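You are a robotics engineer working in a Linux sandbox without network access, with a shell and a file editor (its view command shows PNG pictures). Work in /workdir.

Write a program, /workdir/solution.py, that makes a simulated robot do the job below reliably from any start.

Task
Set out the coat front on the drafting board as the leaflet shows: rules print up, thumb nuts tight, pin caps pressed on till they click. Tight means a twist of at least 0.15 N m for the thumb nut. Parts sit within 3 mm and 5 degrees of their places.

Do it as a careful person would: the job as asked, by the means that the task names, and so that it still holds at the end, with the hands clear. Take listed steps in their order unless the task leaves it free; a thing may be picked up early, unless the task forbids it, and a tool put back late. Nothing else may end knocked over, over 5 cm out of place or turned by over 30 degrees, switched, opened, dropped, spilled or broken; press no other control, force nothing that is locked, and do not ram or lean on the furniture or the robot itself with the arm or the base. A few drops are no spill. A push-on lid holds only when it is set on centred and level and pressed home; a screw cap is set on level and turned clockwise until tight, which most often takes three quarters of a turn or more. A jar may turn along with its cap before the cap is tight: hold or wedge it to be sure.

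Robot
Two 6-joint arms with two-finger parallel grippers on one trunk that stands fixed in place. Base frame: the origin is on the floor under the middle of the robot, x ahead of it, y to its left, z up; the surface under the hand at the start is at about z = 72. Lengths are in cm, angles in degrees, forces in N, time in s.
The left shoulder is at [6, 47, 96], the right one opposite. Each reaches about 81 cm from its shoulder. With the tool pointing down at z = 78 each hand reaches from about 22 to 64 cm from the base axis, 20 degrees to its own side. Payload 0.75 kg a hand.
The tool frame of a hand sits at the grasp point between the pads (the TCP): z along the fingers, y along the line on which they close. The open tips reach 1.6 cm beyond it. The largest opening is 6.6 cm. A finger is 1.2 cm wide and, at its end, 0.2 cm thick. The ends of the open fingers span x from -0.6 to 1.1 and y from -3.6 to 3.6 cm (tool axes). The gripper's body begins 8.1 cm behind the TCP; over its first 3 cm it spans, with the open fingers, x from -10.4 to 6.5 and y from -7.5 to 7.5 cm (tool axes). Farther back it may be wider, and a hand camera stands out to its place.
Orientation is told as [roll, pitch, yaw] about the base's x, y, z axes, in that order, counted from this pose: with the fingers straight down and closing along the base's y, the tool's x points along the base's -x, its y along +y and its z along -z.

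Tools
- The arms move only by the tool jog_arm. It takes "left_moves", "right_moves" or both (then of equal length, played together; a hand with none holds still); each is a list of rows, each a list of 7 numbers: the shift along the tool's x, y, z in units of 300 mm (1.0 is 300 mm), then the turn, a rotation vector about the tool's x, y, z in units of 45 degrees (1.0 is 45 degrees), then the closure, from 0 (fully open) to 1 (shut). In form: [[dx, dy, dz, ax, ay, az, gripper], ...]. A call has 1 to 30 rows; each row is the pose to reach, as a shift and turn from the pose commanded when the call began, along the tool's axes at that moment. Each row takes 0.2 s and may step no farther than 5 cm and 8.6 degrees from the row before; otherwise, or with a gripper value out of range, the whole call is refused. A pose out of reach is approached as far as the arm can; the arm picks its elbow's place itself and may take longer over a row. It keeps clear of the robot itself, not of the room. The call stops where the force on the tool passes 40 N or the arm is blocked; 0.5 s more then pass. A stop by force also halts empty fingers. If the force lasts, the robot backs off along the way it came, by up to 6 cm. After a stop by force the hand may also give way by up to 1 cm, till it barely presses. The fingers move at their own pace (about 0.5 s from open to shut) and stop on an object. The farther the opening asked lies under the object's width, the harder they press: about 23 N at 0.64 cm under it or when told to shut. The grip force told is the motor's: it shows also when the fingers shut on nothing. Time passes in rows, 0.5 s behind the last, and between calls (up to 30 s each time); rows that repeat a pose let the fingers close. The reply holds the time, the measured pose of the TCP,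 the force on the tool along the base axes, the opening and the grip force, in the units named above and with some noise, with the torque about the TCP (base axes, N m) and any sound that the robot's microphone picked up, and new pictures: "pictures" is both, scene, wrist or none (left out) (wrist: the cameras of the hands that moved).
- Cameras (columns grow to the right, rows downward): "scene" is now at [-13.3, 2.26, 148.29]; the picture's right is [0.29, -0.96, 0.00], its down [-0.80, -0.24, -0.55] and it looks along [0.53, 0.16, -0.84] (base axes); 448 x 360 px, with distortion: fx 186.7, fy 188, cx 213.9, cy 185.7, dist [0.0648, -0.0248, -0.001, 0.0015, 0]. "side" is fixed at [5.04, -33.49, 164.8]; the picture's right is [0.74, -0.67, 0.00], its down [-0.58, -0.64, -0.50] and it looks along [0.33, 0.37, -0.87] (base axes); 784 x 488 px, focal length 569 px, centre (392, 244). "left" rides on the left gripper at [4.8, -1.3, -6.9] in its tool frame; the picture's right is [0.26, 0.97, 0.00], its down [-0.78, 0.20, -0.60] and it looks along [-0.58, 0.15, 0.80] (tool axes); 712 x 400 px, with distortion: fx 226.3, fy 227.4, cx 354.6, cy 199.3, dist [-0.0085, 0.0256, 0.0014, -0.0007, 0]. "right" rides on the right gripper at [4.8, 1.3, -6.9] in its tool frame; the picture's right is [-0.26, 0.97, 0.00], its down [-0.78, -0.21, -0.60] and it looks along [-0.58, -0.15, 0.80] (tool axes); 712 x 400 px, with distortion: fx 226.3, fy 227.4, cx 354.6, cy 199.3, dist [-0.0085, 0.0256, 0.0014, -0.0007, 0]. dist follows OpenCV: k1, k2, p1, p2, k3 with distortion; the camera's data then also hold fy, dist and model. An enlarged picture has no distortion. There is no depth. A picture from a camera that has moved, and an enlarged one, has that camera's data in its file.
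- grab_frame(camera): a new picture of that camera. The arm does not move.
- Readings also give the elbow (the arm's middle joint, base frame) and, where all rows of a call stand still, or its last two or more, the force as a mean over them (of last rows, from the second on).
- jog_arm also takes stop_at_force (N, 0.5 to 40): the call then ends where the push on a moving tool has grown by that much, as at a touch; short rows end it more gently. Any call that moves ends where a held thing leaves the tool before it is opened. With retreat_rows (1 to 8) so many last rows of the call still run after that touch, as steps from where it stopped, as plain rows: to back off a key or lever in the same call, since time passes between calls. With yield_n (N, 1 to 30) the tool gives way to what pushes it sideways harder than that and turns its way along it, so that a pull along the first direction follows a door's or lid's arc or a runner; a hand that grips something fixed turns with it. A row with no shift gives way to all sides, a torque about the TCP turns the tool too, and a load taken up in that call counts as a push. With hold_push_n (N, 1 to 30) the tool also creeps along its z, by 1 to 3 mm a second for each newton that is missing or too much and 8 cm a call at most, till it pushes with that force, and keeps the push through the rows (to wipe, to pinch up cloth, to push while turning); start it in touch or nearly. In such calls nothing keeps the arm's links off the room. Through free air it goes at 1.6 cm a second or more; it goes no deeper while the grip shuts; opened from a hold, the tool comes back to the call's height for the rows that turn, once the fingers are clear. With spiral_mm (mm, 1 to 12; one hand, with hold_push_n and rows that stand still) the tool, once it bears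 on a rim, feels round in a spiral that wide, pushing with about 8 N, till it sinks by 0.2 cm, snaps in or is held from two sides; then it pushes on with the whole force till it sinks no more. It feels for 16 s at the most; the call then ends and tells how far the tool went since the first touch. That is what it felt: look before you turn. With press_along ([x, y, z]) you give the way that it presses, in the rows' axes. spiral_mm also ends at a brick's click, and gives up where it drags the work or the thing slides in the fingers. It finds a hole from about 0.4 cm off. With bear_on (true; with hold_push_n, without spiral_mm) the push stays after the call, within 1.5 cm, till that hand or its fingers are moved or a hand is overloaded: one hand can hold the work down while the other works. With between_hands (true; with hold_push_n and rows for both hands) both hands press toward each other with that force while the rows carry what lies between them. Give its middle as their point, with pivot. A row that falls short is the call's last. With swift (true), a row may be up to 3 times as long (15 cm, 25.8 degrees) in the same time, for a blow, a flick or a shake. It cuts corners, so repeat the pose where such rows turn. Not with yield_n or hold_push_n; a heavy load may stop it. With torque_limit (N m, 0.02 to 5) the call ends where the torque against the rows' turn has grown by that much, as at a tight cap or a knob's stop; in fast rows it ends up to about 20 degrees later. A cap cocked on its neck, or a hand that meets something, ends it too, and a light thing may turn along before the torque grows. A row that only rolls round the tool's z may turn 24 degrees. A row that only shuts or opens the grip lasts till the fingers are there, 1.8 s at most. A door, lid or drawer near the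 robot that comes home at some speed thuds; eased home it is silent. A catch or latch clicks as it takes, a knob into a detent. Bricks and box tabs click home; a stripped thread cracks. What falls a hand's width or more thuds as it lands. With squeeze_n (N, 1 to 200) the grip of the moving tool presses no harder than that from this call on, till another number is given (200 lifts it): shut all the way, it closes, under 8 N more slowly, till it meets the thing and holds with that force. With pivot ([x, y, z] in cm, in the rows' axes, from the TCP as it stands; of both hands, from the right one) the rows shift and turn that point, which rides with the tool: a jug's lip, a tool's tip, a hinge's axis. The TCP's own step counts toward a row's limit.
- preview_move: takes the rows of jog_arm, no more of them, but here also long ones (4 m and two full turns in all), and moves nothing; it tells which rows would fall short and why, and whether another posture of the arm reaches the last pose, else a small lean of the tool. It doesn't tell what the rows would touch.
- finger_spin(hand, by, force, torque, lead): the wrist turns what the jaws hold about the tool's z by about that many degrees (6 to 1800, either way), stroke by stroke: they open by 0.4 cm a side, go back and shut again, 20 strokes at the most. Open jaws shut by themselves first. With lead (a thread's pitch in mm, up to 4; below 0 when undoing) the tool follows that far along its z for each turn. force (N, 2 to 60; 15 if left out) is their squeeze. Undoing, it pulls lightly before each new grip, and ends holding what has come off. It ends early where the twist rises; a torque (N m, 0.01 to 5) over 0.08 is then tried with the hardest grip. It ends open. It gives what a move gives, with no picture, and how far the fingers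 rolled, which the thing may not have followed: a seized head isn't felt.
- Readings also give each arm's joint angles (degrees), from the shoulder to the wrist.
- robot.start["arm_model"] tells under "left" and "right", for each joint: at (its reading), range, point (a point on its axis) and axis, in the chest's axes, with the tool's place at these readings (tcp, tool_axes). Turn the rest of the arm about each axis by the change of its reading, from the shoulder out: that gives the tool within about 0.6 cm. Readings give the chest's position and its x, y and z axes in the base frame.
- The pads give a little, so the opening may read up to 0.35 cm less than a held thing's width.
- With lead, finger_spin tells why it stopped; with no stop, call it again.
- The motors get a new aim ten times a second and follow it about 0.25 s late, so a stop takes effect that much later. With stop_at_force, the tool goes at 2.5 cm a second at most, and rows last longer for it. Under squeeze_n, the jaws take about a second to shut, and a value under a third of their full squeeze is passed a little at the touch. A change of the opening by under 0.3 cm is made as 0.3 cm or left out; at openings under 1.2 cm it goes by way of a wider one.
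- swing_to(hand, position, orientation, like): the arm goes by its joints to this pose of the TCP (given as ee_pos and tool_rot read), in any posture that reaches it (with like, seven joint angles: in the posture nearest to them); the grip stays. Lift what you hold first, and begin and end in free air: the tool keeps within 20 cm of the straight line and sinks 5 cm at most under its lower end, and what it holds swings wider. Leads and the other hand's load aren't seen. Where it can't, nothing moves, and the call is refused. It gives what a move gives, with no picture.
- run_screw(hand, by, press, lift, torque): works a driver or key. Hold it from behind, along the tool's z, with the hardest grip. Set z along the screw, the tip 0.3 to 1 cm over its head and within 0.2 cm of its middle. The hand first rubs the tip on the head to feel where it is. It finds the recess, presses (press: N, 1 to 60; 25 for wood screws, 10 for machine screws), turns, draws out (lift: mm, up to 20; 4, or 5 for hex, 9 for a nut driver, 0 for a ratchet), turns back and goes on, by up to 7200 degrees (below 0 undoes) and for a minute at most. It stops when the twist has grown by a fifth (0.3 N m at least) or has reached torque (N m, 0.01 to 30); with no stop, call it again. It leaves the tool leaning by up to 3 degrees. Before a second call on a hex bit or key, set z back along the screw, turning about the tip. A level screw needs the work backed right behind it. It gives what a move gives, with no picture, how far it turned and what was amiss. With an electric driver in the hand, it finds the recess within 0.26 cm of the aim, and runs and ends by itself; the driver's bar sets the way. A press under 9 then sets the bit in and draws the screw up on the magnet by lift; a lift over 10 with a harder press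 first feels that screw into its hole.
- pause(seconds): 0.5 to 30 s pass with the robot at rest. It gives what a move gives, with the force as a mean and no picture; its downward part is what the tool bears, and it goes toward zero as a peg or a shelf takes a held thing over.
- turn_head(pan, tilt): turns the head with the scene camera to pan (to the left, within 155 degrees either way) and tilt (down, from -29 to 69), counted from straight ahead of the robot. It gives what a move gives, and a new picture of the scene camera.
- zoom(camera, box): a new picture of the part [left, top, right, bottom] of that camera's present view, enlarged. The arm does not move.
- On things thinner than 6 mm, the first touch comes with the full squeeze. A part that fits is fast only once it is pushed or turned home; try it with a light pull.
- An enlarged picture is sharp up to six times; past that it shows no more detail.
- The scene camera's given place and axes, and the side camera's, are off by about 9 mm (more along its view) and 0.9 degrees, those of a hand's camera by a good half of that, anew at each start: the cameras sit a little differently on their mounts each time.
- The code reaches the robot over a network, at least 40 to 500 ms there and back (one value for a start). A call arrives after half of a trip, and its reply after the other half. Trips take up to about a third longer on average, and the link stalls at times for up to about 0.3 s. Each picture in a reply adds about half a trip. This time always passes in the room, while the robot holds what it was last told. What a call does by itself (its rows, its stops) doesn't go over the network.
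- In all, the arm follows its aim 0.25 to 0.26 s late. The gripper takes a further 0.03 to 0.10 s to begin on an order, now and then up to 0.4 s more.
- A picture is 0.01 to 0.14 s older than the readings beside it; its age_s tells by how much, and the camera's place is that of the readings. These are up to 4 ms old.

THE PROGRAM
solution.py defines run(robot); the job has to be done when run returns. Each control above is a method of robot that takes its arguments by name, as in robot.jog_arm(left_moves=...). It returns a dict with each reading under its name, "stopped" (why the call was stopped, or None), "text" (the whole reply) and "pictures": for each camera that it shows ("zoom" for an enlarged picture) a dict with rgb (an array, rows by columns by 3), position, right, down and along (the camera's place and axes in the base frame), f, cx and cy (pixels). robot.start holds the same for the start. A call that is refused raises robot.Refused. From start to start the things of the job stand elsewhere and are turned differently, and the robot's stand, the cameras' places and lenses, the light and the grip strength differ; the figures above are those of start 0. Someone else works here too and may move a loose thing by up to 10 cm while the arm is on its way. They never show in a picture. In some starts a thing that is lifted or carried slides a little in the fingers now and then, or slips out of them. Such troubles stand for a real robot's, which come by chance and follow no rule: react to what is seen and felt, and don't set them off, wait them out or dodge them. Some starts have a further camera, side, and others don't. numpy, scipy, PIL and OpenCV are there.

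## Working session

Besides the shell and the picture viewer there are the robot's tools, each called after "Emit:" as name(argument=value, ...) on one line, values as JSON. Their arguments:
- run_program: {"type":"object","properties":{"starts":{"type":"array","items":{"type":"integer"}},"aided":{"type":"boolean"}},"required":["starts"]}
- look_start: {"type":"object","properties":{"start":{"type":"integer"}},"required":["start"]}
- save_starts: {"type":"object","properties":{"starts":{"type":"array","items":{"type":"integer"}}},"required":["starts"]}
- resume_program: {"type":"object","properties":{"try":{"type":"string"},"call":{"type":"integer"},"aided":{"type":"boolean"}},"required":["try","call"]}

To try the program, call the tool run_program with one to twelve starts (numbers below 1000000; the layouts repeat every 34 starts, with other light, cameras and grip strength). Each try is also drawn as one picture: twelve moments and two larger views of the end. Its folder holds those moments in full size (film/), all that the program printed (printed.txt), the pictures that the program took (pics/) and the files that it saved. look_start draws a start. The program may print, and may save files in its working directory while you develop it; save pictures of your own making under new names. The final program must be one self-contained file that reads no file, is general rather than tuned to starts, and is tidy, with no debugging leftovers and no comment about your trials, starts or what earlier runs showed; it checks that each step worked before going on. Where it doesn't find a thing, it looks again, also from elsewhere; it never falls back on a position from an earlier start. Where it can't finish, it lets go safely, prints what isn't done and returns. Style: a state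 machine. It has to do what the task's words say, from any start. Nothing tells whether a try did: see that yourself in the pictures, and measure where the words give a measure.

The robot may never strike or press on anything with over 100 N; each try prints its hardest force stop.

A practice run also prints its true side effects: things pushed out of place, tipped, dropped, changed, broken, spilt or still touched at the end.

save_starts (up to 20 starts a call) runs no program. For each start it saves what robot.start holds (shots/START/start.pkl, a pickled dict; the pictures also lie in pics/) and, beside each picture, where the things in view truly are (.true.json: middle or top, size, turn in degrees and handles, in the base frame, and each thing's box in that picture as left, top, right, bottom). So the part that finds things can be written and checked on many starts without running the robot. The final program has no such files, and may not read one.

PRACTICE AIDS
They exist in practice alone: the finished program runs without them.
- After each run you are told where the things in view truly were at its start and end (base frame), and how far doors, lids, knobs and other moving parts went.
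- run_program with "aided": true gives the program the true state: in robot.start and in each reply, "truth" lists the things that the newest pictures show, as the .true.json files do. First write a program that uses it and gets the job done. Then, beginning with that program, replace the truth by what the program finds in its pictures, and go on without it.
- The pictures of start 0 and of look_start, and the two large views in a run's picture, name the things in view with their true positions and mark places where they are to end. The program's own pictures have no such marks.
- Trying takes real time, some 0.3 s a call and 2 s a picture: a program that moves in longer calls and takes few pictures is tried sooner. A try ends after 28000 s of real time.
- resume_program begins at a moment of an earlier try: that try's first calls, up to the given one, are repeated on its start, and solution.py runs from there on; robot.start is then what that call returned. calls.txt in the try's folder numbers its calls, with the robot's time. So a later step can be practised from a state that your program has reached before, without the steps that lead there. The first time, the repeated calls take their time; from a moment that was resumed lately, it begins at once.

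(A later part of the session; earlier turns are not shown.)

```bash
cd /workdir; cat src/45_setup.py src/50_parts.py
```

```text
def comfortable(q, span, longest, shoulder_limit=68.5):
    """Whether postures keep away from the joints' ends and from the singular ones."""
    return ((span < longest) & (np.abs(q[..., 0]) < 150 * DEG) & (q[..., 1] > -70 * DEG) & (q[..., 1] < shoulder_limit * DEG)
            & (q[..., 2] < 160 * DEG) & (np.abs(q[..., 3]) < 120 * DEG) & (q[..., 4] > 14 * DEG)
            & (q[..., 4] < 120 * DEG) & (np.abs(q[..., 5]) < 168 * DEG))


def find_board(robot, board):
    """Finds the board with the head camera; the world frame is then tied to this pose."""
    for pan, tilt in ((10, 52), (-20, 50), (35, 50), (5, 38)):
        wide = View(robot.turn_head(pan=pan, tilt=tilt)['pictures']['scene'])
        size = np.array(wide.rgb.shape[1::-1])
        for y in (14, -14, 42):
            centre = np.array([46.0, y, BOARD_Z])
            corner = np.clip(wide.project(centre) - size / 5, 0, size * 0.6)
            box = np.r_[corner, corner + size * 0.4].astype(int).tolist()
            view = View(robot.zoom(camera='scene', box=box)['pictures']['zoom'])
            for guess in board.guesses(view, centre, 42)[:4]:
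                fit = fit_edges(view, board, guess, stiffness(1, 1), (8, 4, 2))
                log('board', fit.seen, fit.agreeing, fit.T[:3, 3], heading(fit.T[:2, 0]) / DEG)  #D
                if fit.agreeing > 230 and fit.share > 0.55:
                    board.T = flat(*fit.T[:2, 3], BOARD_Z, heading(fit.T[:2, 0]))
                    return True
    return False


def viewpoints(arm, mount, count):
    """Widely differing, safe tool poses from which the hand camera sees the board."""
    random, board, n = np.random.default_rng(0), arm.board.T, 6000
    ys = sorted([board[1, 3] - 6 * arm.side, 46 * arm.side if arm.side > 0 else -30])
    places = random.uniform([26, ys[0], 82], [board[0, 3] + 4, ys[1], 102], (n, 3))
    angles = random.uniform([-180, -20, -20], [180, 45, 20], (n, 3)) * DEG
    T = poses(tool_down(angles[:, 0], angles[:, 1]) @ rot(0, angles[:, 2]), places)
    q, span = inverse(arm.shoulder, T)
    good = comfortable(q, span, 57.5) & (np.abs(q[:, 3]) < 60 * DEG) & (q[:, 4] > 25 * DEG)
    T, q = T[good], q[good]
    body = carry(T, np.vstack([finger_points(FULL_OPENING)[::3], BODY]))
    rear = arm.board.corners()[:, 0].max()
    good = ((body[..., 2] > 81) & (body[..., 0] < rear - 2) & ((body[..., 0] > 23) | (body[..., 2] > 90))).all(1)
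    marks = apply(board, grid(np.linspace(-15, 15, 5), np.linspace(-10, 10, 4), [0]))
    cameras = T @ mount
    seen = np.einsum('nji,nmj->nmi', cameras[:, :3, :3], marks - cameras[:, None, :3, 3])
    x, y = (seen[..., k] / np.maximum(seen[..., 2], 0.01) for k in (0, 1))
    in_sight = ((np.abs(x) < 1.25) & (y > -0.83) & ((y < -0.1) | ((np.abs(x) < 0.35) & (y < 0.6)))).mean(1)
    sight_line = cameras[:, :3, 3] - board[:3, 3]
    distance = np.linalg.norm(sight_line, axis=1)
    good &= (in_sight > 0.65) & (sight_line[:, 2] > 0.55 * distance) & (distance < 46)
    T, q = T[good], q[good] * [2, 2, 1.5, 1, 1, 0.6]
    chosen = [np.argmin((distance - 30 * in_sight)[good])]
    while len(chosen) < min(count, len(T)):
        chosen.append(np.linalg.norm(q[:, None] - q[chosen], axis=2).min(1).argmax())
    tour = chosen[:1]
    while len(tour) < len(chosen):
        tour.append(min(set(chosen) - set(tour), key=lambda k: np.abs(q[k] - q[tour[-1]]).max()))
    return T[tour]


def calibrate(arm):
    """Shows the board to the hand camera from many postures; False if too few views fit."""
    random = np.random.default_rng(0)
    for T in viewpoints(arm, arm.snapshot().mount, 14):
        arm.move(T, pictures='wrist')
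        view = arm.snapshot()
        doubt = 1 / (1 + len(arm.calibration.sightings))
        for attempt in range(25):
            jolt = np.zeros(6) if attempt == 0 else random.normal(size=6) * [2, 2, 1, 0.03, 0.03, 0.05] * doubt ** 0.5
            reaches = (28, 14, 7, 3, 2) if doubt > 0.2 or attempt else (10, 5, 3, 2)
            fit = fit_edges(view, arm.board, nudged(arm.board.T, jolt), stiffness(1, 2), reaches)
            if fit.agreeing > 120 and fit.share > 0.7:
                arm.calibration.learn(view, fit, arm.board.T)
                break
        if attempt: log(keep(view, 'cal_' + arm.name, fit), arm.name, 'cal', attempt, fit.seen, fit.agreeing)  #D
    log(arm.name, 'x', arm.calibration.x[:6] / DEG, tw(arm.calibration.x[6:12]), tw(arm.calibration.x[12:]), '\n', arm.slack.x.T / DEG)  #D
    return len(arm.calibration.sightings) >= 7


# ----------------------------------------------------------------------------
# What the parts look like. A part's frame: middle of its underside, z up
# ----------------------------------------------------------------------------

SPINS = np.arange(0, -360, -10) * DEG  # clockwise, as a nut is screwed on


class Shape:
    """An edge model with a colour: log red and log blue over green, which sheen pales and glare may whiten."""
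    OUTLINE, CREASE, HOLE, BARE = range(4)
    shade = 0.0  # how much darker it may be where it is expected than where it is sought

    def __init__(self, name, chroma, palest, levels=(0, 9), glare=0.0):
        self.name, self.chroma = name, np.array(chroma, np.float32)
        self.palest, self.levels, self.glare = palest, levels, glare

    def likeness(self, logs, slack=1.0):
        chroma, level = logs[..., ::2] - logs[..., 1:2], logs.mean(-1)
        share = np.clip(chroma @ self.chroma / (self.chroma @ self.chroma + 1e-9), self.palest, 1.5)
        darkest, brightest = self.levels[0] - self.shade * (slack > 1), self.levels[1]
        off = ((chroma - share[..., None] * self.chroma) ** 2).sum(-1) + (level - np.clip(level, darkest, brightest)) ** 2
        spread = slack * (0.09 + 0.07 * share * np.linalg.norm(self.chroma))
        like = np.exp(-0.5 * off / spread ** 2) * np.minimum(0.3 + share, 1) ** 2
        return like if slack == 1 else np.maximum(like, self.glare * np.clip((logs.min(-1) - 4.95) / 0.35, 0, 1))

    def tint(self, view, points):
        """How like the colour the picture is at those of the points that it shows."""
        points = points[view.shows(points)]
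        if not len(points):
            return 0.0
        return float(self.likeness(view.sample(view.log, view.project(points)[None]), 1.7).mean())

    def image(self, view):
        return view.log

    def score(self, profiles, at, kinds, scale):
        logs = cv2.blur(profiles, (3, 1))
        level, like = np.exp(logs), self.likeness(logs, 2.3)
        bright = level.mean(-1)
        step = np.linalg.norm(level[:, at - 2] - level[:, at + 2], axis=-1)
        inside, outside = np.maximum(like[:, at - 4], like[:, at - 7]), like[:, at + 5]
        member = np.clip(inside * 3, 0.4, 1)
        darker = np.clip(3 * (1 - bright[:, at + 3] / bright[:, at - 3]), 0, 1)
        gate = np.choose(kinds[:, None], [member * np.clip(1.3 - outside / (inside + 0.02), 0.2, 1),
                                          member * 0.6, member * (0.3 + 0.7 * darker), np.full(inside.shape, 0.5)])
        contrast = step / (np.maximum(bright[:, at - 4], bright[:, at + 4]) + 20)
        return step, np.clip((contrast - 0.04) / 0.2, 0, 1) * gate

    def fit(self, view, T, prior, reaches, anchor=None):
        fit = fit_edges(view, self, T, prior, reaches, anchor)
        fit.merit = self.merit(view, fit) if fit.seen else 0.0
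        fit.inputs = (self.name, T, prior, reaches, anchor, fit.T, fit.merit)  #D
        return fit

    def best_fit(self, view, T, prior, starts=8, reaches=(6, 3, 2)):
        """The best of several fits begun around T, as far off as the prior allows."""
        random = np.random.default_rng(0)
        best = self.fit(view, T, prior, reaches)
        for jolt in random.multivariate_normal(np.zeros(6), np.linalg.inv(prior), starts):
            if best.merit < 0.9:
                best = max(best, self.fit(view, nudged(T, jolt), prior, reaches, T))
        return best

    def middle_of(self, T):
        return apply(T, self.middle)

    def doubt(self, T, level, height, degrees):
        """Information matrix of a resting part's pose that is known to within so many cm and degrees."""
        lever = twists_about(self.middle_of(T), T[:3, :3], T[:3, 3])
        lever[:3, :3] = np.eye(3)
        spread = np.r_[level, level, height, np.minimum(self.looseness * degrees, 15) * DEG]
        return np.linalg.inv(lever * spread ** 2 @ lever.T)


class Plate(Shape):
    """A flat rule with holes."""
    height, shade = 0.5, 0.9
    leeway = 0.25  # how much too high the fingers may take it

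    def __init__(self, name, outline, spine, width, holes, *colour):
        super().__init__(name, *colour)
        self.outline, self.spine, self.width = outline, np.array(spine), width
        self.holes = np.c_[holes, np.zeros((len(holes), 2))]
        self.rim = polyline(outline, 0.3, True)
        self.bores = np.vstack([polyline(circle(hole[:2], 0.355, 12, 0, -2 * np.pi), 1, True) for hole in self.holes])
        self.radius = np.linalg.norm(outline, axis=1).max()
        cells = grid(np.arange(-15, 15, 0.13), np.arange(-5, 2, 0.13), [self.height])
        depth = np.array([cv2.pointPolygonTest(np.float32(outline), (x, y), True) for x, y, _ in cells])
        self.surface, self.inner = cells[depth > 0], cells[depth > 0.25][::11]
        self.middle = self.surface.mean(0) - UP * self.height / 2
        self.hull = self.rim[::4, :3]
        self.straight = len(outline) == 4
        self.reversible = self.straight and abs(sum(holes)) < 0.1
        self.looseness = np.array([0.05 if self.straight else 0.4, 0.6, 1])
        self.holds, self.hold_costs = self.grasps()

    def grasps(self):
        """Tool poses, in the part's frame, that pinch it edge to edge, and what speaks against each."""
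        at, flip, tilt = grid(np.arange(len(self.spine)), [0, 180], np.arange(-50, 51, 5)).T
        yaw = heading(np.gradient(self.spine, axis=0).T)[at] + flip * DEG
        R = tool_down(yaw, tilt * DEG)
        tips = np.c_[self.spine[at], FINGER[-1, 1] * np.abs(np.sin(tilt * DEG)) - 0.05]
        unseen = ((tips[:, None] - self.hull) * rot(2, yaw)[:, None, :, 0]).sum(2).max(1) - 5.5
        offset = np.linalg.norm(tips[:, :2] - self.middle[:2], axis=1)
        return poses(R, tips - R @ [PAD, 0, TIP])[:, None], (offset / 6) ** 2 + np.maximum(unseen, 0) / 8

    def edges(self, view, T):
        top, bottom = (view.project(apply(T, self.rim[:, :3] + z * UP)) for z in (self.height, 0))
        facing = ((apply(inv(T), view.camera[:3, 3]) - self.rim[:, :3]) * self.rim[:, 6:]).sum(1) > 0
        run = view.project(apply(T, self.rim[:, :3] + 0.01 * self.rim[:, 3:6])) - bottom
        depth = np.abs(((top - bottom) * run[:, ::-1]) @ [1, -1]) / (np.linalg.norm(run, axis=1) + 1e-9)
        deep = facing & (depth > 3)
        groups = [(self.rim[~facing], 1, self.OUTLINE), (self.rim[facing & ~deep], 0.5, self.OUTLINE),
                  (self.rim[deep], 0, self.OUTLINE), (self.rim[deep], 1, self.CREASE), (self.bores, 1, self.HOLE)]
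        return visible(view, T, [(rows + np.r_[0, 0, share * self.height, np.zeros(6)], kind) for rows, share, kind in groups])

    def merit(self, view, fit):
        """From 0 to 1: how well outline, holes and colour bear the fit out."""
        outline, holes = (fit.agrees[fit.kinds == kind] for kind in (self.OUTLINE, self.HOLE))
        fit.in_sight = len(outline) / len(self.rim)
        fit.parts = outline.sum() / (len(outline) + 2), holes.sum() / (len(holes) + 1), self.tint(view, apply(fit.T, self.inner))  #D
        return (outline.sum() / (len(outline) + 2) * min(1.0, 0.4 + 0.85 * hole_share(fit))
                * min(1.0, 0.3 + 1.3 * self.tint(view, apply(fit.T, self.inner))))

    def paint(self, mask, view, T):
        for z in (0, self.height):
            fill(mask, view.project(apply(T, self.rim[:, :3] + z * UP)))

    def guesses(self, view, centre, half):
        """Poses within half of centre at which the colour matches the outline; best first."""
        scale, size = 3, int(3 * self.radius + 6)
        plan, points = likeness_plan(self, view, centre + self.height * UP, half + size / scale, scale)
        found = []
        for yaw in np.arange(0, 180 if self.straight else 360, 4) * DEG if (plan > 0.3).sum() > 30 else ():
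            drawing = np.zeros((2 * size + 1, 2 * size + 1), np.float32)
            fill(drawing, (self.outline @ rot(2, yaw)[:2, :2].T * scale)[:, ::-1] + size)
            around = cv2.dilate(drawing, np.ones((5, 5))) - drawing
            match = cv2.matchTemplate(plan, drawing / drawing.sum() - 0.8 * around / around.sum(), cv2.TM_CCORR)
            found += [(value, yaw, points[row + size, column + size]) for value, row, column in peaks(match, 2, 5)]
        result = []
        for value, yaw, point in sorted(found, key=lambda entry: -entry[0]):
            if value > 0.06 and len(result) < 4 and all(np.linalg.norm(point - T[:3, 3]) > 2.5 for T in result):
                result.append(flat(*point[:2], centre[2], yaw))
        return result

    def detect(self, view, centre, half):
        """Fits of the part within half of centre, which is at the height of what it lies on."""
        fits = []
        for guess in self.guesses(view, centre, half):
            fit = self.fit(view, guess, self.doubt(guess, 1.5, 0.8, 6), (10, 5, 3, 2))
            if self.straight and fit.merit > 0.12:
                fit = self.slid(view, fit)
            fits.append(fit)
        return fits

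    def slid(self, view, fit):
        """The best fit of a straight rule that is slid along itself, or turned end for end."""
        steps = np.arange(-6, 6.1, 0.15)
        ring = np.c_[circle((0, 0), 0.6, 8), np.full(8, self.height)]
        end = np.abs(self.outline[0, 0])
        marks = [(hole + self.height * UP, hole + ring) for hole in self.holes]
        marks += [([side * (end + 0.45), 0, self.height], [[side * (end - 0.3), 0, self.height]]) for side in (-1, 1)]
        for T in [fit.T] + [fit.T @ flat(0, 0, 0, np.pi)] * (not self.reversible):
            contrast = np.zeros(len(steps))
            for bare, coloured in marks:
                points = apply(T, np.vstack([bare, coloured]) + steps[:, None, None] * [1, 0, 0])
                like = self.likeness(logs := view.sample(view.log, view.project(points)), 1.7)
                apart = np.minimum(np.abs(logs[:, 1:] - logs[:, :1]).max(2), 0.4)
                contrast += (like[:, 1:] * apart).mean(1) * view.shows(points[:, 0])
            for step in steps[np.argmax(contrast)], 0:
                fit = max(fit, self.fit(view, T @ flat(step, 0, 0), self.doubt(T, 0.5, 0.8, 3), (6, 3, 2)),
                          key=lambda each: each.merit + hole_share(each))
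        return fit


class Round(Shape):
    """A turned part: a coloured body and what sticks out below it, each given by its profile of (radius, z)."""
    looseness = np.array([1, 1, 15])

    def __init__(self, name, profiles, sides, top, bottom, *colour):
        super().__init__(name, *colour)
        self.sides = sides
        self.pieces = [np.vstack([np.c_[circle((0, 0), r, sides), np.full(sides, z)] for r, z in profile]) for profile in profiles]
        self.radius, self.base, self.height = self.pieces[0][:, 0].max(), profiles[0][0][1], profiles[0][-1][1]
        self.width, self.middle, self.holes = 2 * self.radius, UP * (self.base + self.height) / 2, np.zeros((1, 3))
        self.leeway = 0.7 * (self.height - self.base) / 2
        self.faces = [[(polyline(circle((0, 0), abs(r), sides)[::int(np.sign(r))], 0.14, True) + np.r_[z * UP, np.zeros(6)],
                        self.CREASE if r > 0 else self.HOLE) for r in radii] for radii, z in ((top, self.height), (bottom, 0))]
        cells = grid(*[np.arange(-1.3, 1.31, 0.13)] * 2, np.linspace(0, self.height, 21))
        bounds = np.array([point for profile in profiles[::-1] for point in profile]).T
        self.surface = cells[np.hypot(*cells.T[:2]) <= np.interp(cells[:, 2], bounds[1], bounds[0])]
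        self.inner = self.middle + grid(*[[-0.45, 0, 0.45]] * 2, [-0.2, 0.2]) * self.radius
        self.hull = np.vstack(self.pieces)[::sides // 4]
        firm = grid(np.arange(-180, 180, 5) * DEG, [0, 0.55] if self.height > 2 else [0], [0.35])
        shallow = grid(np.arange(-180, 180, 15) * DEG, [0], [-0.2])  # for a part that lies against something
        tilt, above, depth = np.vstack([firm, shallow]).T[..., None]
        R = tool_down(SPINS, tilt)
        self.holds = poses(R, self.middle + above[..., None] * UP - R @ [PAD, 0, TIP] + depth[..., None] * R[..., 2])
        self.hold_costs = (8 * above + 12 * (depth < 0)).ravel()

    def hulls(self, view, T):
        for piece in self.pieces:
            pixels = view.project(apply(T, piece)).astype(np.float32)
            order = cv2.convexHull(pixels, returnPoints=False).ravel()
            yield piece[order], pixels[order]

    def edges(self, view, T):
        hulls, groups = list(self.hulls(view, T)), []
        eye = apply(inv(T), view.camera[:3, 3])[2]
        in_front = 0 if eye > self.base else len(hulls) - 1

        def depth_in(hull, rows):
            return np.array([cv2.pointPolygonTest(hull[1], tuple(u), True) for u in view.project(apply(T, rows[:, :3]))])

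        for k, (corners, _) in enumerate(hulls):
            steps = np.roll(corners, -1, 0) - corners
            ends = np.cumsum(np.linalg.norm(steps, axis=1))
            marks = np.arange(0.07, ends[-1], 0.14)
            at = np.searchsorted(ends, marks)
            along = steps[at] / np.linalg.norm(steps[at], axis=1, keepdims=True)
            points = corners[at] + steps[at] - along * (ends[at] - marks)[:, None]
            rows = np.c_[points, along, points - corners.mean(0)]
            if k != in_front:
                rows = rows[depth_in(hulls[in_front], rows) < -1.5]
            groups.append((rows, self.BARE if k else self.OUTLINE))
        if not -1 < eye < self.height + 1:
            groups += [(rows[depth_in(hulls[0], rows) > 3], kind) for rows, kind in self.faces[int(eye < 0)]]
        return visible(view, T, groups)

    def merit(self, view, fit):
        """From 0 to 1: how well outline, other edges and colour bear the fit out."""
        outline, others = fit.agrees[fit.kinds == self.OUTLINE], fit.agrees[fit.kinds != self.OUTLINE]
        fit.in_sight = view.shows(apply(fit.T, self.hull)).mean()
        fit.parts = outline.sum() / (len(outline) + 2), (others.sum() + 3) / (len(others) + 4), self.tint(view, apply(fit.T, self.inner))  #D
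        return (outline.sum() / (len(outline) + 2) * min(1.0, 0.6 + 0.5 * (others.sum() + 3) / (len(others) + 4))
                * min(1.0, 0.35 + 1.5 * self.tint(view, apply(fit.T, self.inner))))

    def paint(self, mask, view, T):
        for _, pixels in self.hulls(view, T):
            fill(mask, pixels)

    def spots(self, view, centre, half):
        """Middles of round patches of the colour within half of centre; best first."""
        scale = 5
        plan, points = likeness_plan(self, view, centre + self.middle, half, scale)
        blob = cv2.GaussianBlur(plan, (0, 0), 0.55 * self.radius * scale) - cv2.GaussianBlur(plan, (0, 0), 1.5 * self.radius * scale)
        return [points[row, column] for value, row, column in peaks(blob, 12, int(1.6 * self.radius * scale)) if value > 0.07]

    def attitudes(self, view, middle, reaches, spread=0.8, leans=(90,)):
        """Fits of the part around a middle: upright, upside down, and leaning by so many degrees in every direction."""
        turns = [np.eye(3), rot(0, np.pi)] + [rot(2, yaw) @ rot(1, lean) for lean, yaw in grid(leans, range(0, 360, 30)) * DEG]
        for k, R in enumerate(turns):
            T = pose(R, middle - R @ self.middle)
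            yield self.fit(view, T, self.doubt(T, spread, spread, 2 if k < 2 else 12), reaches)

    def examine(self, view, T, ground):
        """The part near T in an enlarged picture, in whichever attitude suits it best; it may lie on ground."""
        middle, eye = self.middle_of(T), view.camera[:3, 3]
        fits = [self.fit(view, start, self.doubt(start, 0.3, 0.8, 3), (14, 7, 4, 2)) for start in (T, self.flipped(T))]
        if max(fits).merit < 0.85 or abs(T[2, 2]) < 0.95:
            fits += self.attitudes(view, middle, (18, 9, 4, 2), 0.5)
        if max(fits).merit < 0.8:
            resting = eye + (middle - eye) * (ground + 0.85 - eye[2]) / (middle[2] - eye[2])
            leans = (90, 25) if self is PEG and ground > BOARD_Z else (90,)  # a peg may be wedged in its hole
            for spot in [resting] + self.spots(view, resting - self.middle, 2.4)[:1]:
                for reaches in ((18, 9, 4, 2), (32, 16, 8, 4, 2)):
                    fits += self.attitudes(view, spot, reaches, 0.4, leans)
        return max(fits, key=self.support)

    def flipped(self, T):
        return T @ pose(rot(0, np.pi), 2 * self.middle)

    def support(self, fit):
        """Ranks rival attitudes: edges beyond the outline count for one, and none reaches below the table."""
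        others = fit.agrees[fit.kinds != self.OUTLINE]
        sunk = max(0, TABLE_Z - 0.5 - apply(fit.T, self.hull)[:, 2].min())
        return fit.merit + 0.1 * np.tanh((2.5 * others.sum() - 1.5 * len(others)) / 20) + 0.02 * fit.T[2, 2] - 0.2 * sunk

    def detect(self, view, centre, half):
        """Fits of the part within half of centre, which is at the height of what it lies on."""
        fits = []
        for spot in self.spots(view, centre, half):
            tried = []
            for fit in self.attitudes(view, spot, (5, 3, 2)):
                tried.append(fit)
                if not 0.25 < tried[0].merit < 0.8:
                    break
            fits.append(max(tried, key=self.support))
        return fits


def hole_share(fit):
    holes = fit.agrees[fit.kinds == Shape.HOLE]
    return holes.sum() / (len(holes) + 1)


def visible(view, T, groups):
    """Edge points in sight as fit_edges takes them, from groups of (rows, kind)."""
    rows = np.vstack([group for group, _ in groups])
    kinds = np.concatenate([np.full(len(group), kind) for group, kind in groups])
    seen = view.shows(apply(T, rows[:, :3]), 0.08)
    return rows[seen, :3], rows[seen, 3:6], rows[seen, 6:], kinds[seen]


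def fill(mask, pixels):
    cv2.fillPoly(mask, [np.round(np.clip(pixels, -3000, 3000) * 16).astype(np.int32)], 1, shift=4)


def peaks(image, count, apart):
    image = image.copy()
    for _ in range(count):
        row, column = np.unravel_index(image.argmax(), image.shape)
        yield image[row, column], row, column
        cv2.circle(image, (int(column), int(row)), apart, -1, -1)


def likeness_plan(shape, view, centre, half, scale):
    """Seen from above, how like the shape's colour each point is; 0 where it is out of sight."""
    logs, points = view.plan(view.log, centre, half, scale)
    coarse = points[::3, ::3]
    seen = view.shows(coarse.reshape(-1, 3), 0.3).reshape(coarse.shape[:2]).astype(np.float32)
    return (shape.likeness(logs) * cv2.resize(seen, logs.shape[:2])).astype(np.float32), points


def armhole(*colour):
    t = np.linspace(0, 1, 60)[:, None]
    spine = (1 - t) ** 3 * [-5.7, 0] + 3 * t * (1 - t) * ((1 - t) * [-2.17, -6.9] + t * [2.73, -1.15]) + t ** 3 * [5.7, 0]
    mask = np.zeros((700, 1600), np.uint8)
    for centre, radius in [(point, 0.7) for point in spine] + [(spine[0], 1.05), (spine[-1], 1.05)]:
        cv2.circle(mask, tuple(np.round((centre + [8, 5]) * 100).astype(int).tolist()), round(radius * 100), 1, -1)
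    contour = cv2.findContours(mask, cv2.RETR_EXTERNAL, cv2.CHAIN_APPROX_NONE)[0][0]
    outline = cv2.approxPolyDP(contour, 1.6, True)[::-1, 0] / 100 - [8, 5]
    return Plate('armhole template', outline, spine[10:51:4], 1.4, [-5.7, 5.7], *colour)


def rule(name, length, holes, *colour):
    spine = [(x, 0) for x in np.linspace(-0.44, 0.44, 15) * length]
    return Plate(name, rectangle((0, 0), length, 2.0), spine, 2.0, holes, *colour)


LONG = rule('long rule', 28.8, [-13, -7.6, 1.6, 13], (0.59, -0.70), 0.65)
TOP_RULE = rule('top rule', 16.2, [-6.5, -0.4, 6.5], (0, 0), 1, (5.2, 9))
CHEST_RULE = rule('chest rule', 16.2, [-6.5, 6.5], (0.85, -0.11), 0.4)
WAIST_RULE = rule('waist rule', 16.2, [-6.5, 6.5], (-0.42, 0.36), 0.4)
POCKET_RULE = rule('pocket rule', 16.2, [-6.5, 6.5], (0.09, -0.85), 0.3)
LAPEL = rule('lapel rule', 23.9, [-10.74, 10.74], (-0.6, -0.48), 0.6)
ARMHOLE = armhole((0.36, 0.62), 0.25)
NUT = Round('thumb nut', [[(1.3, 0.5), (1.3, 1.5)], [(0.6, 0), (0.6, 0.5)]], 12, [1.3, -0.33], [-0.33], (0.27, -1.15), 0.5, (0, 9), 0.6)
CAP = Round('pin cap', [[(0.8, 0), (0.8, 1.5), (0.773, 1.6), (0.7, 1.673), (0.6, 1.7)]], 32, [], [-0.33], (0.06, -0.07), 1, (3.0, 4.75))
PEG = Round('button peg', [[(0.8, 1.2), (0.8, 2.75), (0.767, 2.875), (0.675, 2.967), (0.55, 3.0)],
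                           [(0.26, 0), (0.4, 0.1), (0.4, 1.2)]], 32, [], [], (0.45, 0.2), 0.22)
```

```bash
cd /workdir; cat src/60_scene.py src/70_plan.py src/debug.py
```

```text
# ----------------------------------------------------------------------------
# The scene: where the parts are, where they belong, and what stands in the way
# ----------------------------------------------------------------------------

STAND = (18.0, 84.0)  # x and z of the front edge of the robot's own stand


class Thing:
    """A part that has been seen; place is set once it has been put there."""

    def __init__(self, shape, T, quality=1.0):
        self.shape, self.T, self.quality, self.place = shape, T, quality, None

    @property
    def middle(self):
        return self.shape.middle_of(self.T)

    def covers(self, point, margin):
        return np.linalg.norm(apply(self.T, self.shape.surface[::3])[:, :2] - point[:2], axis=1).min() < margin


class Place:
    """Where a part belongs. So far above that it first meets its pins or its hole (entry), is held by all of them
    (caught), and may be when let go (highest); margin is how far aside it may then seem."""

    def __init__(self, board, shape, x, y, z, yaw=0.0):
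        self.board, self.shape, self.on_board = board, shape, flat(x, y, z, yaw)
        self.move, self.presses, self.may_hang_on = None, 0, []
        self.settled = self.done = self.given_up = False
        holes = apply(self.on_board, shape.holes)[:, :2]
        self.pins = {pin for pin in PINS if np.linalg.norm(holes - pin, axis=1).min() < 0.1}
        tips = [PINS[pin] for pin in self.pins]
        self.entry = max(tips, default=0) - z
        self.caught = {NUT: 0.72, CAP: 0.55, PEG: 0.22}.get(shape, min(tips, default=0) - z - 0.45)
        self.highest = self.caught if shape in (NUT, CAP) else 0.4
        self.margin = {NUT: 0.13, CAP: 0.3, PEG: 0.3}.get(shape, 0.8)

    @property
    def T(self):
        return self.board.T @ self.on_board

    @property
    def poses(self):
        return [self.T] + [self.T @ flat(0, 0, 0, np.pi)] * (isinstance(self.shape, Plate) and self.shape.reversible)

    def receive(self, thing, move):
        """Notes that a part has been put here. The uppermost rule on a stud can hang on it by less than a picture shows."""
        thing.place, self.move, self.presses, self.settled = self, move, 0, False
        self.may_hang_on = [pin for pin in STUDS if pin in self.pins and PINS[pin] - self.on_board[2, 3] < 1.4]

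    def things_above(self):
        """The placed parts that lie higher, the uppermost first."""
        higher = [thing for thing in self.board.things if thing.place and thing.place.on_board[2, 3] > self.on_board[2, 3] + 0.25]
        return sorted(higher, key=lambda thing: -thing.place.on_board[2, 3])

    def blocker(self):
        """The part that has to come off first for this place's pins to be free, if there is one."""
        return next((thing.place.blocker() or thing for thing in self.things_above() if thing.place.pins & self.pins), None)

    def gap(self, T):
        """How far above the place the highest hole of a part with this pose is; inf if the part isn't in line with it."""
        misses = [apply(T, self.shape.holes) - apply(home, self.shape.holes) for home in self.poses]
        return min((miss[:, 2].max() for miss in misses if T[2, 2] > 0.95 and np.abs(miss[:, :2]).max() < 0.25), default=np.inf)


def stretch(arms, place):
    """How far a place is from the nearer shoulder, seen from above."""
    return min(np.linalg.norm((place.T[:3, 3] - apply(arm.calibration.base(), arm.shoulder))[:2]) for arm in arms)


def leaflet(board, arms):
    """The places of all parts in the leaflet's order; within a step, the one farthest away comes first."""
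    lapel = np.array([[WAIST, FRONT], [TOP, -0.4]])
    steps = [[(LONG, 0.5, y, 0) for y in (SIDE, FRONT)],
             [(CHEST_RULE, CHEST, 0, 0.5, np.pi / 2), (TOP_RULE, TOP, 0, 0.5, np.pi / 2)],
             [(POCKET_RULE, POCKET, 0, 0.5, np.pi / 2), (WAIST_RULE, WAIST, 0, 0.5, np.pi / 2)],
             [(LAPEL, *lapel.mean(0), 1.0, heading(lapel[1] - lapel[0]))],
             [(ARMHOLE, (CHEST + TOP) / 2, SIDE, 1.0)],
             [(NUT, *pin, PINS[pin] - 0.8) for pin in STUDS],
             [(CAP, *pin, PINS[pin] - 0.8) for pin in PINS if pin not in STUDS],
             [(PEG, *hole, -PEG.base) for hole in BUTTONHOLES]]
    return [place for step in steps
            for place in sorted((Place(board, *entry) for entry in step), key=lambda place: -stretch(arms, place))]


def at_rest(shape, T):
    """A fitted pose with a slight lean, which is mere noise, taken out."""
    axis = T[:3, 2]
    if abs(axis[2]) < np.cos((1.5 if isinstance(shape, Plate) else 12) * DEG):
        return T
    R = turn(np.cross(axis, np.sign(axis[2]) * UP)) @ T[:3, :3]
    return pose(R, shape.middle_of(T) - R @ shape.middle)


class Terrain:
    """How high things stand, on a grid: exactly, widened by three margins, and with room for unknown
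    things around the parts and the board; and where the table between the trays and the board is bare."""
    CELL, CORNER, SIZE = 0.2, np.array([0.0, -75.0]), (450, 800)

    def __init__(self, board, without=None):
        self.exact = np.full(self.SIZE, TABLE_Z, np.float32)
        corners = board.corners()
        cv2.fillPoly(self.exact, [self.cells(corners)[:, ::-1].copy()], BOARD_Z)
        clouds = [apply(thing.T, thing.shape.surface) for thing in board.things if thing is not without]
        clouds += [apply(board.T, grid([-0.2, 0, 0.2], [-0.2, 0, 0.2], [height]) + (*pin, 0)) for pin, height in PINS.items()]
        for cloud in clouds:
            np.maximum.at(self.exact, tuple(self.cells(cloud).T), cloud[:, 2])
        x, y = (self.CORNER[k] + np.indices(self.SIZE)[k] * self.CELL for k in (0, 1))
        behind = (x - corners[:, 0].max() - 7.5) * (np.abs(y - board.T[1, 3]) < 24)
        self.exact = np.maximum(self.exact, TABLE_Z + np.minimum(2 * behind, 36), dtype=np.float32)  # the leaflet
        self.tight, self.narrow, self.wide = map(self.widened, (0.2, 0.4, 1.4))
        self.roomy = np.maximum(self.wide, BOARD_Z)
        known, used = np.zeros(self.SIZE, np.uint8), np.zeros(self.SIZE, np.uint8)
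        lain_on = self.cells(np.vstack(board.found_at + [board.T[:3, 3]]))
        used[tuple(lain_on.T)] = 1
        cv2.fillConvexPoly(known, cv2.convexHull(np.vstack([lain_on, self.cells(np.vstack(clouds + [corners]))])[:, ::-1].copy()), 1)
        beyond, from_trays = (cv2.distanceTransform(1 - mask, cv2.DIST_L2, 3) * self.CELL for mask in (known, used))
        self.bare = (beyond == 0) & (from_trays > 5.5) & (self.wide == TABLE_Z)
        self.unknown = np.maximum(self.roomy, TABLE_Z + np.minimum(2.5 * (beyond - 3), 11))
        self.unknown[x < STAND[0] + 2.5] = STAND[1]

    def cells(self, points):
        return np.clip(np.rint((points[..., :2] - self.CORNER) / self.CELL).astype(np.int32), 0, np.int32(self.SIZE) - 1)

    def widened(self, margin):
        size = 2 * round(margin / self.CELL) + 1
        return cv2.dilate(self.exact, cv2.getStructuringElement(cv2.MORPH_ELLIPSE, (size, size)))

    def heights(self, layer, points):
        cells = self.cells(points)
        return layer[cells[..., 0], cells[..., 1]]

    def gap(self, layer, points):
        """How far each set of points keeps above a layer."""
        return (points[..., 2] - self.heights(layer, points)).min(-1)


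# ----------------------------------------------------------------------------
# Planning: which arm takes a part how, and where it puts it down on the way
# ----------------------------------------------------------------------------

PLAY = 1.3  # how much wider than a part the fingers open around it
Move = namedtuple('Move', 'arm source hold target final sweep')  # the target is in the board's frame


def effort(arm, terrain, T, fingers, floor=-np.inf, shoulder_limit=69.0):
    """How awkward each of many tool poses is; inf where the arm can't take it or would touch something."""
    q, span = arm.calibration.postures(T)
    cost = ((np.arccos(np.clip(-T[:, 2, 2], -1, 1)) / (28 * DEG)) ** 2 + np.exp(np.minimum(span - 59.3, 9) / 0.8)
            + np.exp((q[:, 1] / DEG - shoulder_limit + 1.5) / 1.5) + (q[:, 3] / (70 * DEG)) ** 2
            + (q[:, 5] / (160 * DEG)) ** 6 + np.exp((20 - q[:, 4] / DEG) / 5) + np.exp((q[:, 4] / DEG - 116) / 4))
    cost[~comfortable(q, span, 60.1, shoulder_limit)] = np.inf
    floor, open_to_it = np.broadcast_to(floor, len(T)), np.flatnonzero(np.isfinite(cost))
    for rows in np.array_split(open_to_it, len(open_to_it) // 3000 + 1):
        tips, body = carry(T[rows], fingers), carry(T[rows], BODY)
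        room = terrain.gap(terrain.roomy, body)
        free = (terrain.gap(terrain.tight, tips) > -0.15) & (tips[..., 2].min(1) > floor[rows] - 0.15) & (room > 0.3)
        free &= (apply(inv(arm.calibration.base()), body)[..., ::2] > np.add(STAND, 0.8)).any(2).all(1)
        cost[rows] += (np.where(free, 0, np.inf) + 8 * (terrain.gap(terrain.narrow, tips) < -0.15)
                       + 1.2 * np.clip(-terrain.gap(terrain.wide, tips), 0, 0.8)
                       + np.clip(2.5 - room, 0, 2) + 1.5 * np.maximum(-terrain.gap(terrain.unknown, body), 0))
    return cost


def hold_efforts(arm, terrain, shape, stations):
    """The effort of each hold of a part at each of its stations, by station, hold and spin."""
    upward = np.einsum('ni,csij->ncsj', stations[:, 2, :3], shape.holds[..., :3, :3])
    n, c, s = np.nonzero((upward[..., 2] < -0.5) & (np.abs(upward[..., 1]) < (0.5 if isinstance(shape, Plate) else 0.12)))
    floor = carry(stations, shape.hull)[..., 2].min(1)
    cost = np.full(upward.shape[:3], np.inf)
    cost[n, c, s] = effort(arm, terrain, stations[n] @ shape.holds[c, s], finger_points(shape.width - 0.1, PLAY), floor[n])
    return cost


def strokes(cost):
    """For a nut on its stud, by hold and spin: the effort and the length of the best stroke that begins there."""
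    worst = np.maximum.accumulate([np.roll(cost, -k, -1) for k in range(19)])[3:]
    sweeps = np.arange(3, 19) * 10 * DEG
    total = worst + 1.5 / sweeps[:, None, None]
    return total.min(0), sweeps[total.argmin(0)]


def spots_on(terrain, shape, layer, centres, turns, count):
    """For each turn, the first few poses with the middle over one of centres in which a part rests safely on layer."""
    directions, ground = circle((0, 0), 1, 8), centres[:1, 2]
    for R in turns if len(centres) else ():
        outline = (shape.surface[::7] - shape.middle) @ R.T
        footprints = centres[:, None] + outline
        level = terrain.heights(layer, footprints).max(1)
        bears = terrain.heights(terrain.exact, footprints) > level[:, None] - 0.05
        extents = outline[:, :2] @ directions.T
        stable = (np.where(bears[..., None], extents, 0).max(1) > 0.6 * extents.max(0)).all(1) & (level > ground - 0.1)
        stable &= level < ground + 1.1 if isinstance(shape, Plate) else bears.all(1) & (level < ground + 0.1)
        for k in np.flatnonzero(stable)[:count]:
            T = pose(R, centres[k] - R @ shape.middle)
            yield raised(T, level[k] - apply(T, shape.hull)[:, 2].min())


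def resting_spots(board, terrain, shape):
    """Poses between the arms, on the board or the bare table, where a part can be put down; and what speaks against each."""
    def nearest_first(centres, handicap=0):
        return centres[np.argsort(np.hypot(centres[:, 0] - SHOULDER[0], np.abs(centres[:, 1]) + SHOULDER[1]) + handicap)]

    cells = grid(np.arange(-15, 15.1, 1.5), np.arange(-10, 10.1, 1.25), [0])
    may_roll_off = (shape is PEG) & ((np.abs(cells[:, 0]) > -POCKET) | (np.abs(cells[:, 1]) > SIDE))
    on_board = nearest_first(apply(board.T, cells), 20 * may_roll_off)
    board_layer = terrain.widened(0.8)
    for hole in terrain.cells(apply(board.T, np.c_[BUTTONHOLES, [0, 0]])):
        cv2.circle(board_layer, hole[::-1].tolist(), 4, BOARD_Z + 3, -1)
    cells = grid(np.arange(25, 65, 2.0), np.arange(-15, 15, 1.25), [TABLE_Z])
    on_table, table_layer = nearest_first(cells[terrain.heights(terrain.bare, cells)]), np.where(terrain.bare, TABLE_Z, np.inf)
    if isinstance(shape, Plate):
        level = board.T[:3, :3] @ rot(2, np.arange(0, 180 if shape.straight else 360, 15) * DEG)
        choices = [(board_layer, on_board, level, 240 // len(level), 3.0)]
    else:
        level, lying = [np.eye(3)], rot(2, np.arange(12) * 30 * DEG) @ rot(1, np.pi / 2)
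        choices = [(board_layer, on_board, level, 30, 3.0), (board_layer, on_board, board.T[:3, :3] @ lying, 10, 5.0)]
    choices.append((table_layer, on_table, level, 20, 4.5))
    found = [(T, cost) for *where, cost in choices for T in spots_on(terrain, shape, *where)]
    return np.reshape([T for T, _ in found], (-1, 4, 4)), np.array([cost for _, cost in found])


def first_move(arms, board, thing, place, misses):
    """The first move on the cheapest way of a part to its place, or None; misses are grasps that have failed."""
    shape, terrain = thing.shape, Terrain(board, without=thing)
    source = thing.T
    if isinstance(shape, Round) and abs(source[2, 2]) < 0.97:
        source = spun(source, pose(rot(2, heading(source[:2, 2])) @ rot(1, np.arccos(source[2, 2]))))
    sunk = (BOARD_Z if board.under(thing.middle) else TABLE_Z) - apply(source, shape.hull)[:, 2].min()
    stations, first_spot = np.array([raised(source, np.clip(sunk, 0, 0.3))] + place.poses), 1 + len(place.poses)
    cost = np.array([hold_efforts(arm, terrain, shape, stations) for arm in arms])
    sweeps = np.zeros(cost[:, 1].shape)
    if shape is NUT:
        cost[:, 1], sweeps = zip(*map(strokes, cost[:, 1]))
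    grasps, tips = source @ shape.holds, grid([PAD], np.array([-0.5, 0.5]) * (shape.width + PLAY), [TIP])
    for miss in misses:
        apart = carry(grasps, tips)[..., None, :] - apply(miss, tips)
        cost[:, 0] += (np.exp(-(((grasps - miss) * [3, 3, 3, 0.4]) ** 2).sum((-1, -2)))
                       + np.exp(-(apart ** 2).sum(-1) / 1.5).sum((-1, -2)) / 2)
    to_go = np.r_[np.inf, np.zeros(len(place.poses))]
    best = cost.min(-1) + shape.hold_costs / 2
    if (best[:, :1] + best[:, 1:]).min() > 4:
        spots, spot_costs = resting_spots(board, terrain, shape)
        stations, to_go = np.concatenate([stations, spots]), np.r_[to_go, np.full(len(spots), np.inf)]
        cost = np.concatenate([cost, [hold_efforts(arm, terrain, shape, spots) for arm in arms]], 1)
        best = cost.min(-1) + shape.hold_costs / 2
        for _ in range(2):
            onward = (best + to_go[:, None]).min(1, keepdims=True)
            to_go[first_spot:] = spot_costs + (best[:, first_spot:] + onward).min((0, 2))
    total = best[:, :1] + best + to_go[:, None]
    if not np.isfinite(total.min()):
        return None
    a, n, c = np.unravel_index(total.argmin(), total.shape)
    take, put = cost[a, 0, c].argmin(), cost[a, n, c].argmin()
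    first_move.note = (total.min(), best[a, 0, c], best[a, n, c], to_go[n])  #D
    return Move(arms[a], source @ flat(0, 0, 0, SPINS[take]), shape.holds[c, 0],
                inv(board.T) @ stations[n] @ flat(0, 0, 0, SPINS[put]), n < first_spot, sweeps[a][c, put])


def pin_grip(arms, board, way):
    """The arm, and its pose in the board's frame, for drawing the board along way by a pin without turning it."""
    along = board.T[:3, :3].T @ way / np.linalg.norm(way)
    tips = np.array([(*pin, top - 1.3) for pin, top in PINS.items() if pin not in STUDS])
    k, yaw, tilt = grid(np.arange(len(tips)), heading(along) + np.array([-90, 90]) * DEG, np.arange(-30, 31, 5) * DEG).T
    R, tips = tool_down(yaw, tilt), tips[k.astype(int)]
    T, skew = board.T @ poses(R, tips - R @ [PAD, 0, TIP]), np.abs(np.cross(tips, along)[:, 2]) - 0.15 * tips @ along

    def candidates(arm):
        return T, np.where(comfortable(*arm.calibration.postures(pose(np.eye(3), 2 * way) @ T), 59.8), skew, np.inf)

    arm, grasp = easiest(arms, Terrain(board), candidates, finger_points(PIN_WIDTH + PLAY))
    return arm, inv(board.T) @ grasp if arm else None


def easiest(arms, terrain, candidates, fingers, favourite=None, **limits):
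    """The arm and tool pose of least effort; candidates gives each arm's poses and what speaks against them."""
    options = []
    for arm in arms:
        T, cost = candidates(arm)
        cost = cost + effort(arm, terrain, T, fingers, **limits) + 0.7 * (arm is not favourite)
        options.append((cost.min(), arm, T[cost.argmin()]))
    cost, arm, T = min(options, key=lambda option: option[0])
    return (arm, T) if np.isfinite(cost) else (None, None)

import pickle, time, os, sys, traceback
np.set_printoptions(precision=2, suppress=True, linewidth=200)
_OUT = open('out.txt', 'a') if not os.environ.get('OFFLINE') else None
_MOVES = []
_N = [0]
def log(*a):
    print(*a, file=_OUT, flush=True)
def lean(T): return round(np.arccos(np.clip(-T[2, 2], -1, 1)) / DEG)
def tw(d): return np.r_[d[:3] * 10, d[3:] / DEG]
def trace_move(arm, before, goal, terms, moved, free):
    _MOVES.append((arm.name, before, goal, arm.q, arm.command, terms, moved, free, arm.reply['time'], arm.force, arm.slack.x.copy()))
def dump(name, obj):
    pickle.dump(obj, open(name, 'wb'))
def keep(view, tag, *fits, **extra):
    view.marks = [f.marks for f in fits + (getattr(view, 'board_fit', None),) if hasattr(f, 'marks')]
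    _N[0] += 1
    os.makedirs('v', exist_ok=True)
    d = {k: v for k, v in view.__dict__.items() if k in ('focal', 'centre', 'dist', 'told', 'camera', 'tool', 'opening', 'q', 'mount', 'marks')}
    d['png'] = cv2.imencode('.png', view.rgb[..., ::-1])[1]
    d.update(extra); d['inputs'] = [f.inputs for f in fits if hasattr(f, 'inputs')]
    dump('v/%04d_%s.pkl' % (_N[0], tag), d)
    return _N[0]
def load(f):
    d = pickle.load(open(f, 'rb'))
    v = View.__new__(View)
    v.__dict__.update(d); v.covered = None
    v.rgb = np.ascontiguousarray(cv2.imdecode(d['png'], 1)[..., ::-1])
    v.log = np.log(v.rgb.astype(np.float32) + 12)
    return v
def drawn(v, z=1):
    im = cv2.resize(v.rgb[..., ::-1], None, fx=z, fy=z, interpolation=cv2.INTER_CUBIC)
    for u, ok in getattr(v, 'marks', []):
        for a, g in zip(u, ok):
            a = np.clip((a + .5) * z - .5, -50, 5000)
            cv2.circle(im, (int(round(a[0] * 16)), int(round(a[1] * 16))), 14, (255, 255, 0) if g else (0, 0, 255), -1, cv2.LINE_AA, 4)
    return im
class Counted:
    def __init__(self, robot):
        self._robot, self.start, self.Refused, self.n, self.last = robot, robot.start, robot.Refused, 0, robot.start
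    def __getattr__(self, name):
        def call(**a):
            self.n += 1
            try: r = getattr(self._robot, name)(**a)
            except self.Refused as e:
                log('REFUSED', name, e); raise
            if 'left_joint angles' in r: self.last = {k: r.get(k) for k in ('time', 'left_joint angles', 'right_joint angles')}
            t = r['text']
            _TEXT.write('#%d %s %s\n%s\n' % (self.n, name, {k: (len(v), np.round(v[-1], 4).tolist()) if k.endswith('_moves') else v for k, v in a.items()}, t)); _TEXT.flush()
            return r
        return call
_TEXT = open('text.txt', 'a') if not os.environ.get('OFFLINE') else None
def _key(r): return np.r_[r['time'], r['left_joint angles'], r['right_joint angles']]
def checkpoint(robot, state, tag=''):
    names = {id(v): k for k, v in globals().items() if isinstance(v, (type, Shape))}
    class P(pickle.Pickler):
        def persistent_id(self, o): return 'robot' if o is robot else ('drop' if isinstance(o, View) else names.get(id(o)))
    os.makedirs('ck', exist_ok=True)
    with open('ck/%05d.pkl' % robot.n, 'wb') as f: P(f).dump(state)
    with open('ck/index.txt', 'a') as f: print(robot.n, *_key(robot.last), file=f)
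    log('== checkpoint call', robot.n, 't', robot.last['time'], tag)
def restore(robot):
    import glob
    if robot.start['time'] < 1: return None
    best = (9e9,)
    for f in glob.glob('/workdir/runs/*/ck/index.txt'):
        for row in np.loadtxt(f, ndmin=2):
            best = min(best, (np.abs(row[1:] - _key(robot.start)).sum(), f, int(row[0])))
    log('restore', best)
    robot.n = best[2]
    return unpickle(best[1].replace('index.txt', '%05d.pkl' % best[2]), robot)
def unpickle(path, robot=None):
    class U(pickle.Unpickler):
        def persistent_load(self, k): return robot if k == 'robot' else None if k == 'drop' else globals()[k]
    return U(open(path, 'rb')).load()
STOP = [None]
def trace_state(job):
    r = job.robot
    if job.state.name in ('CHOOSE', 'TIGHTEN', 'RUN_DOWN', 'PRESS', 'PLAN', 'SEARCH', 'INSERT'): checkpoint(r, job, job.state.name + ' %d ' % sum(p.done for p in job.places) + (job.place.shape.name if job.place else ''))
    else: log('==', job.state.name, 'call', r.n, 't', r.last['time'])
    if STOP[0] and STOP[0](job): job.state = State.FINISH; STOP[0] = None
def debug_run(robot):
    robot = Counted(robot)
    job = restore(robot) or Job(robot)
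    try: job.run()
    except Exception:
        log(traceback.format_exc()); print(traceback.format_exc()[-600:])
    dump('moves.pkl', _MOVES)
```

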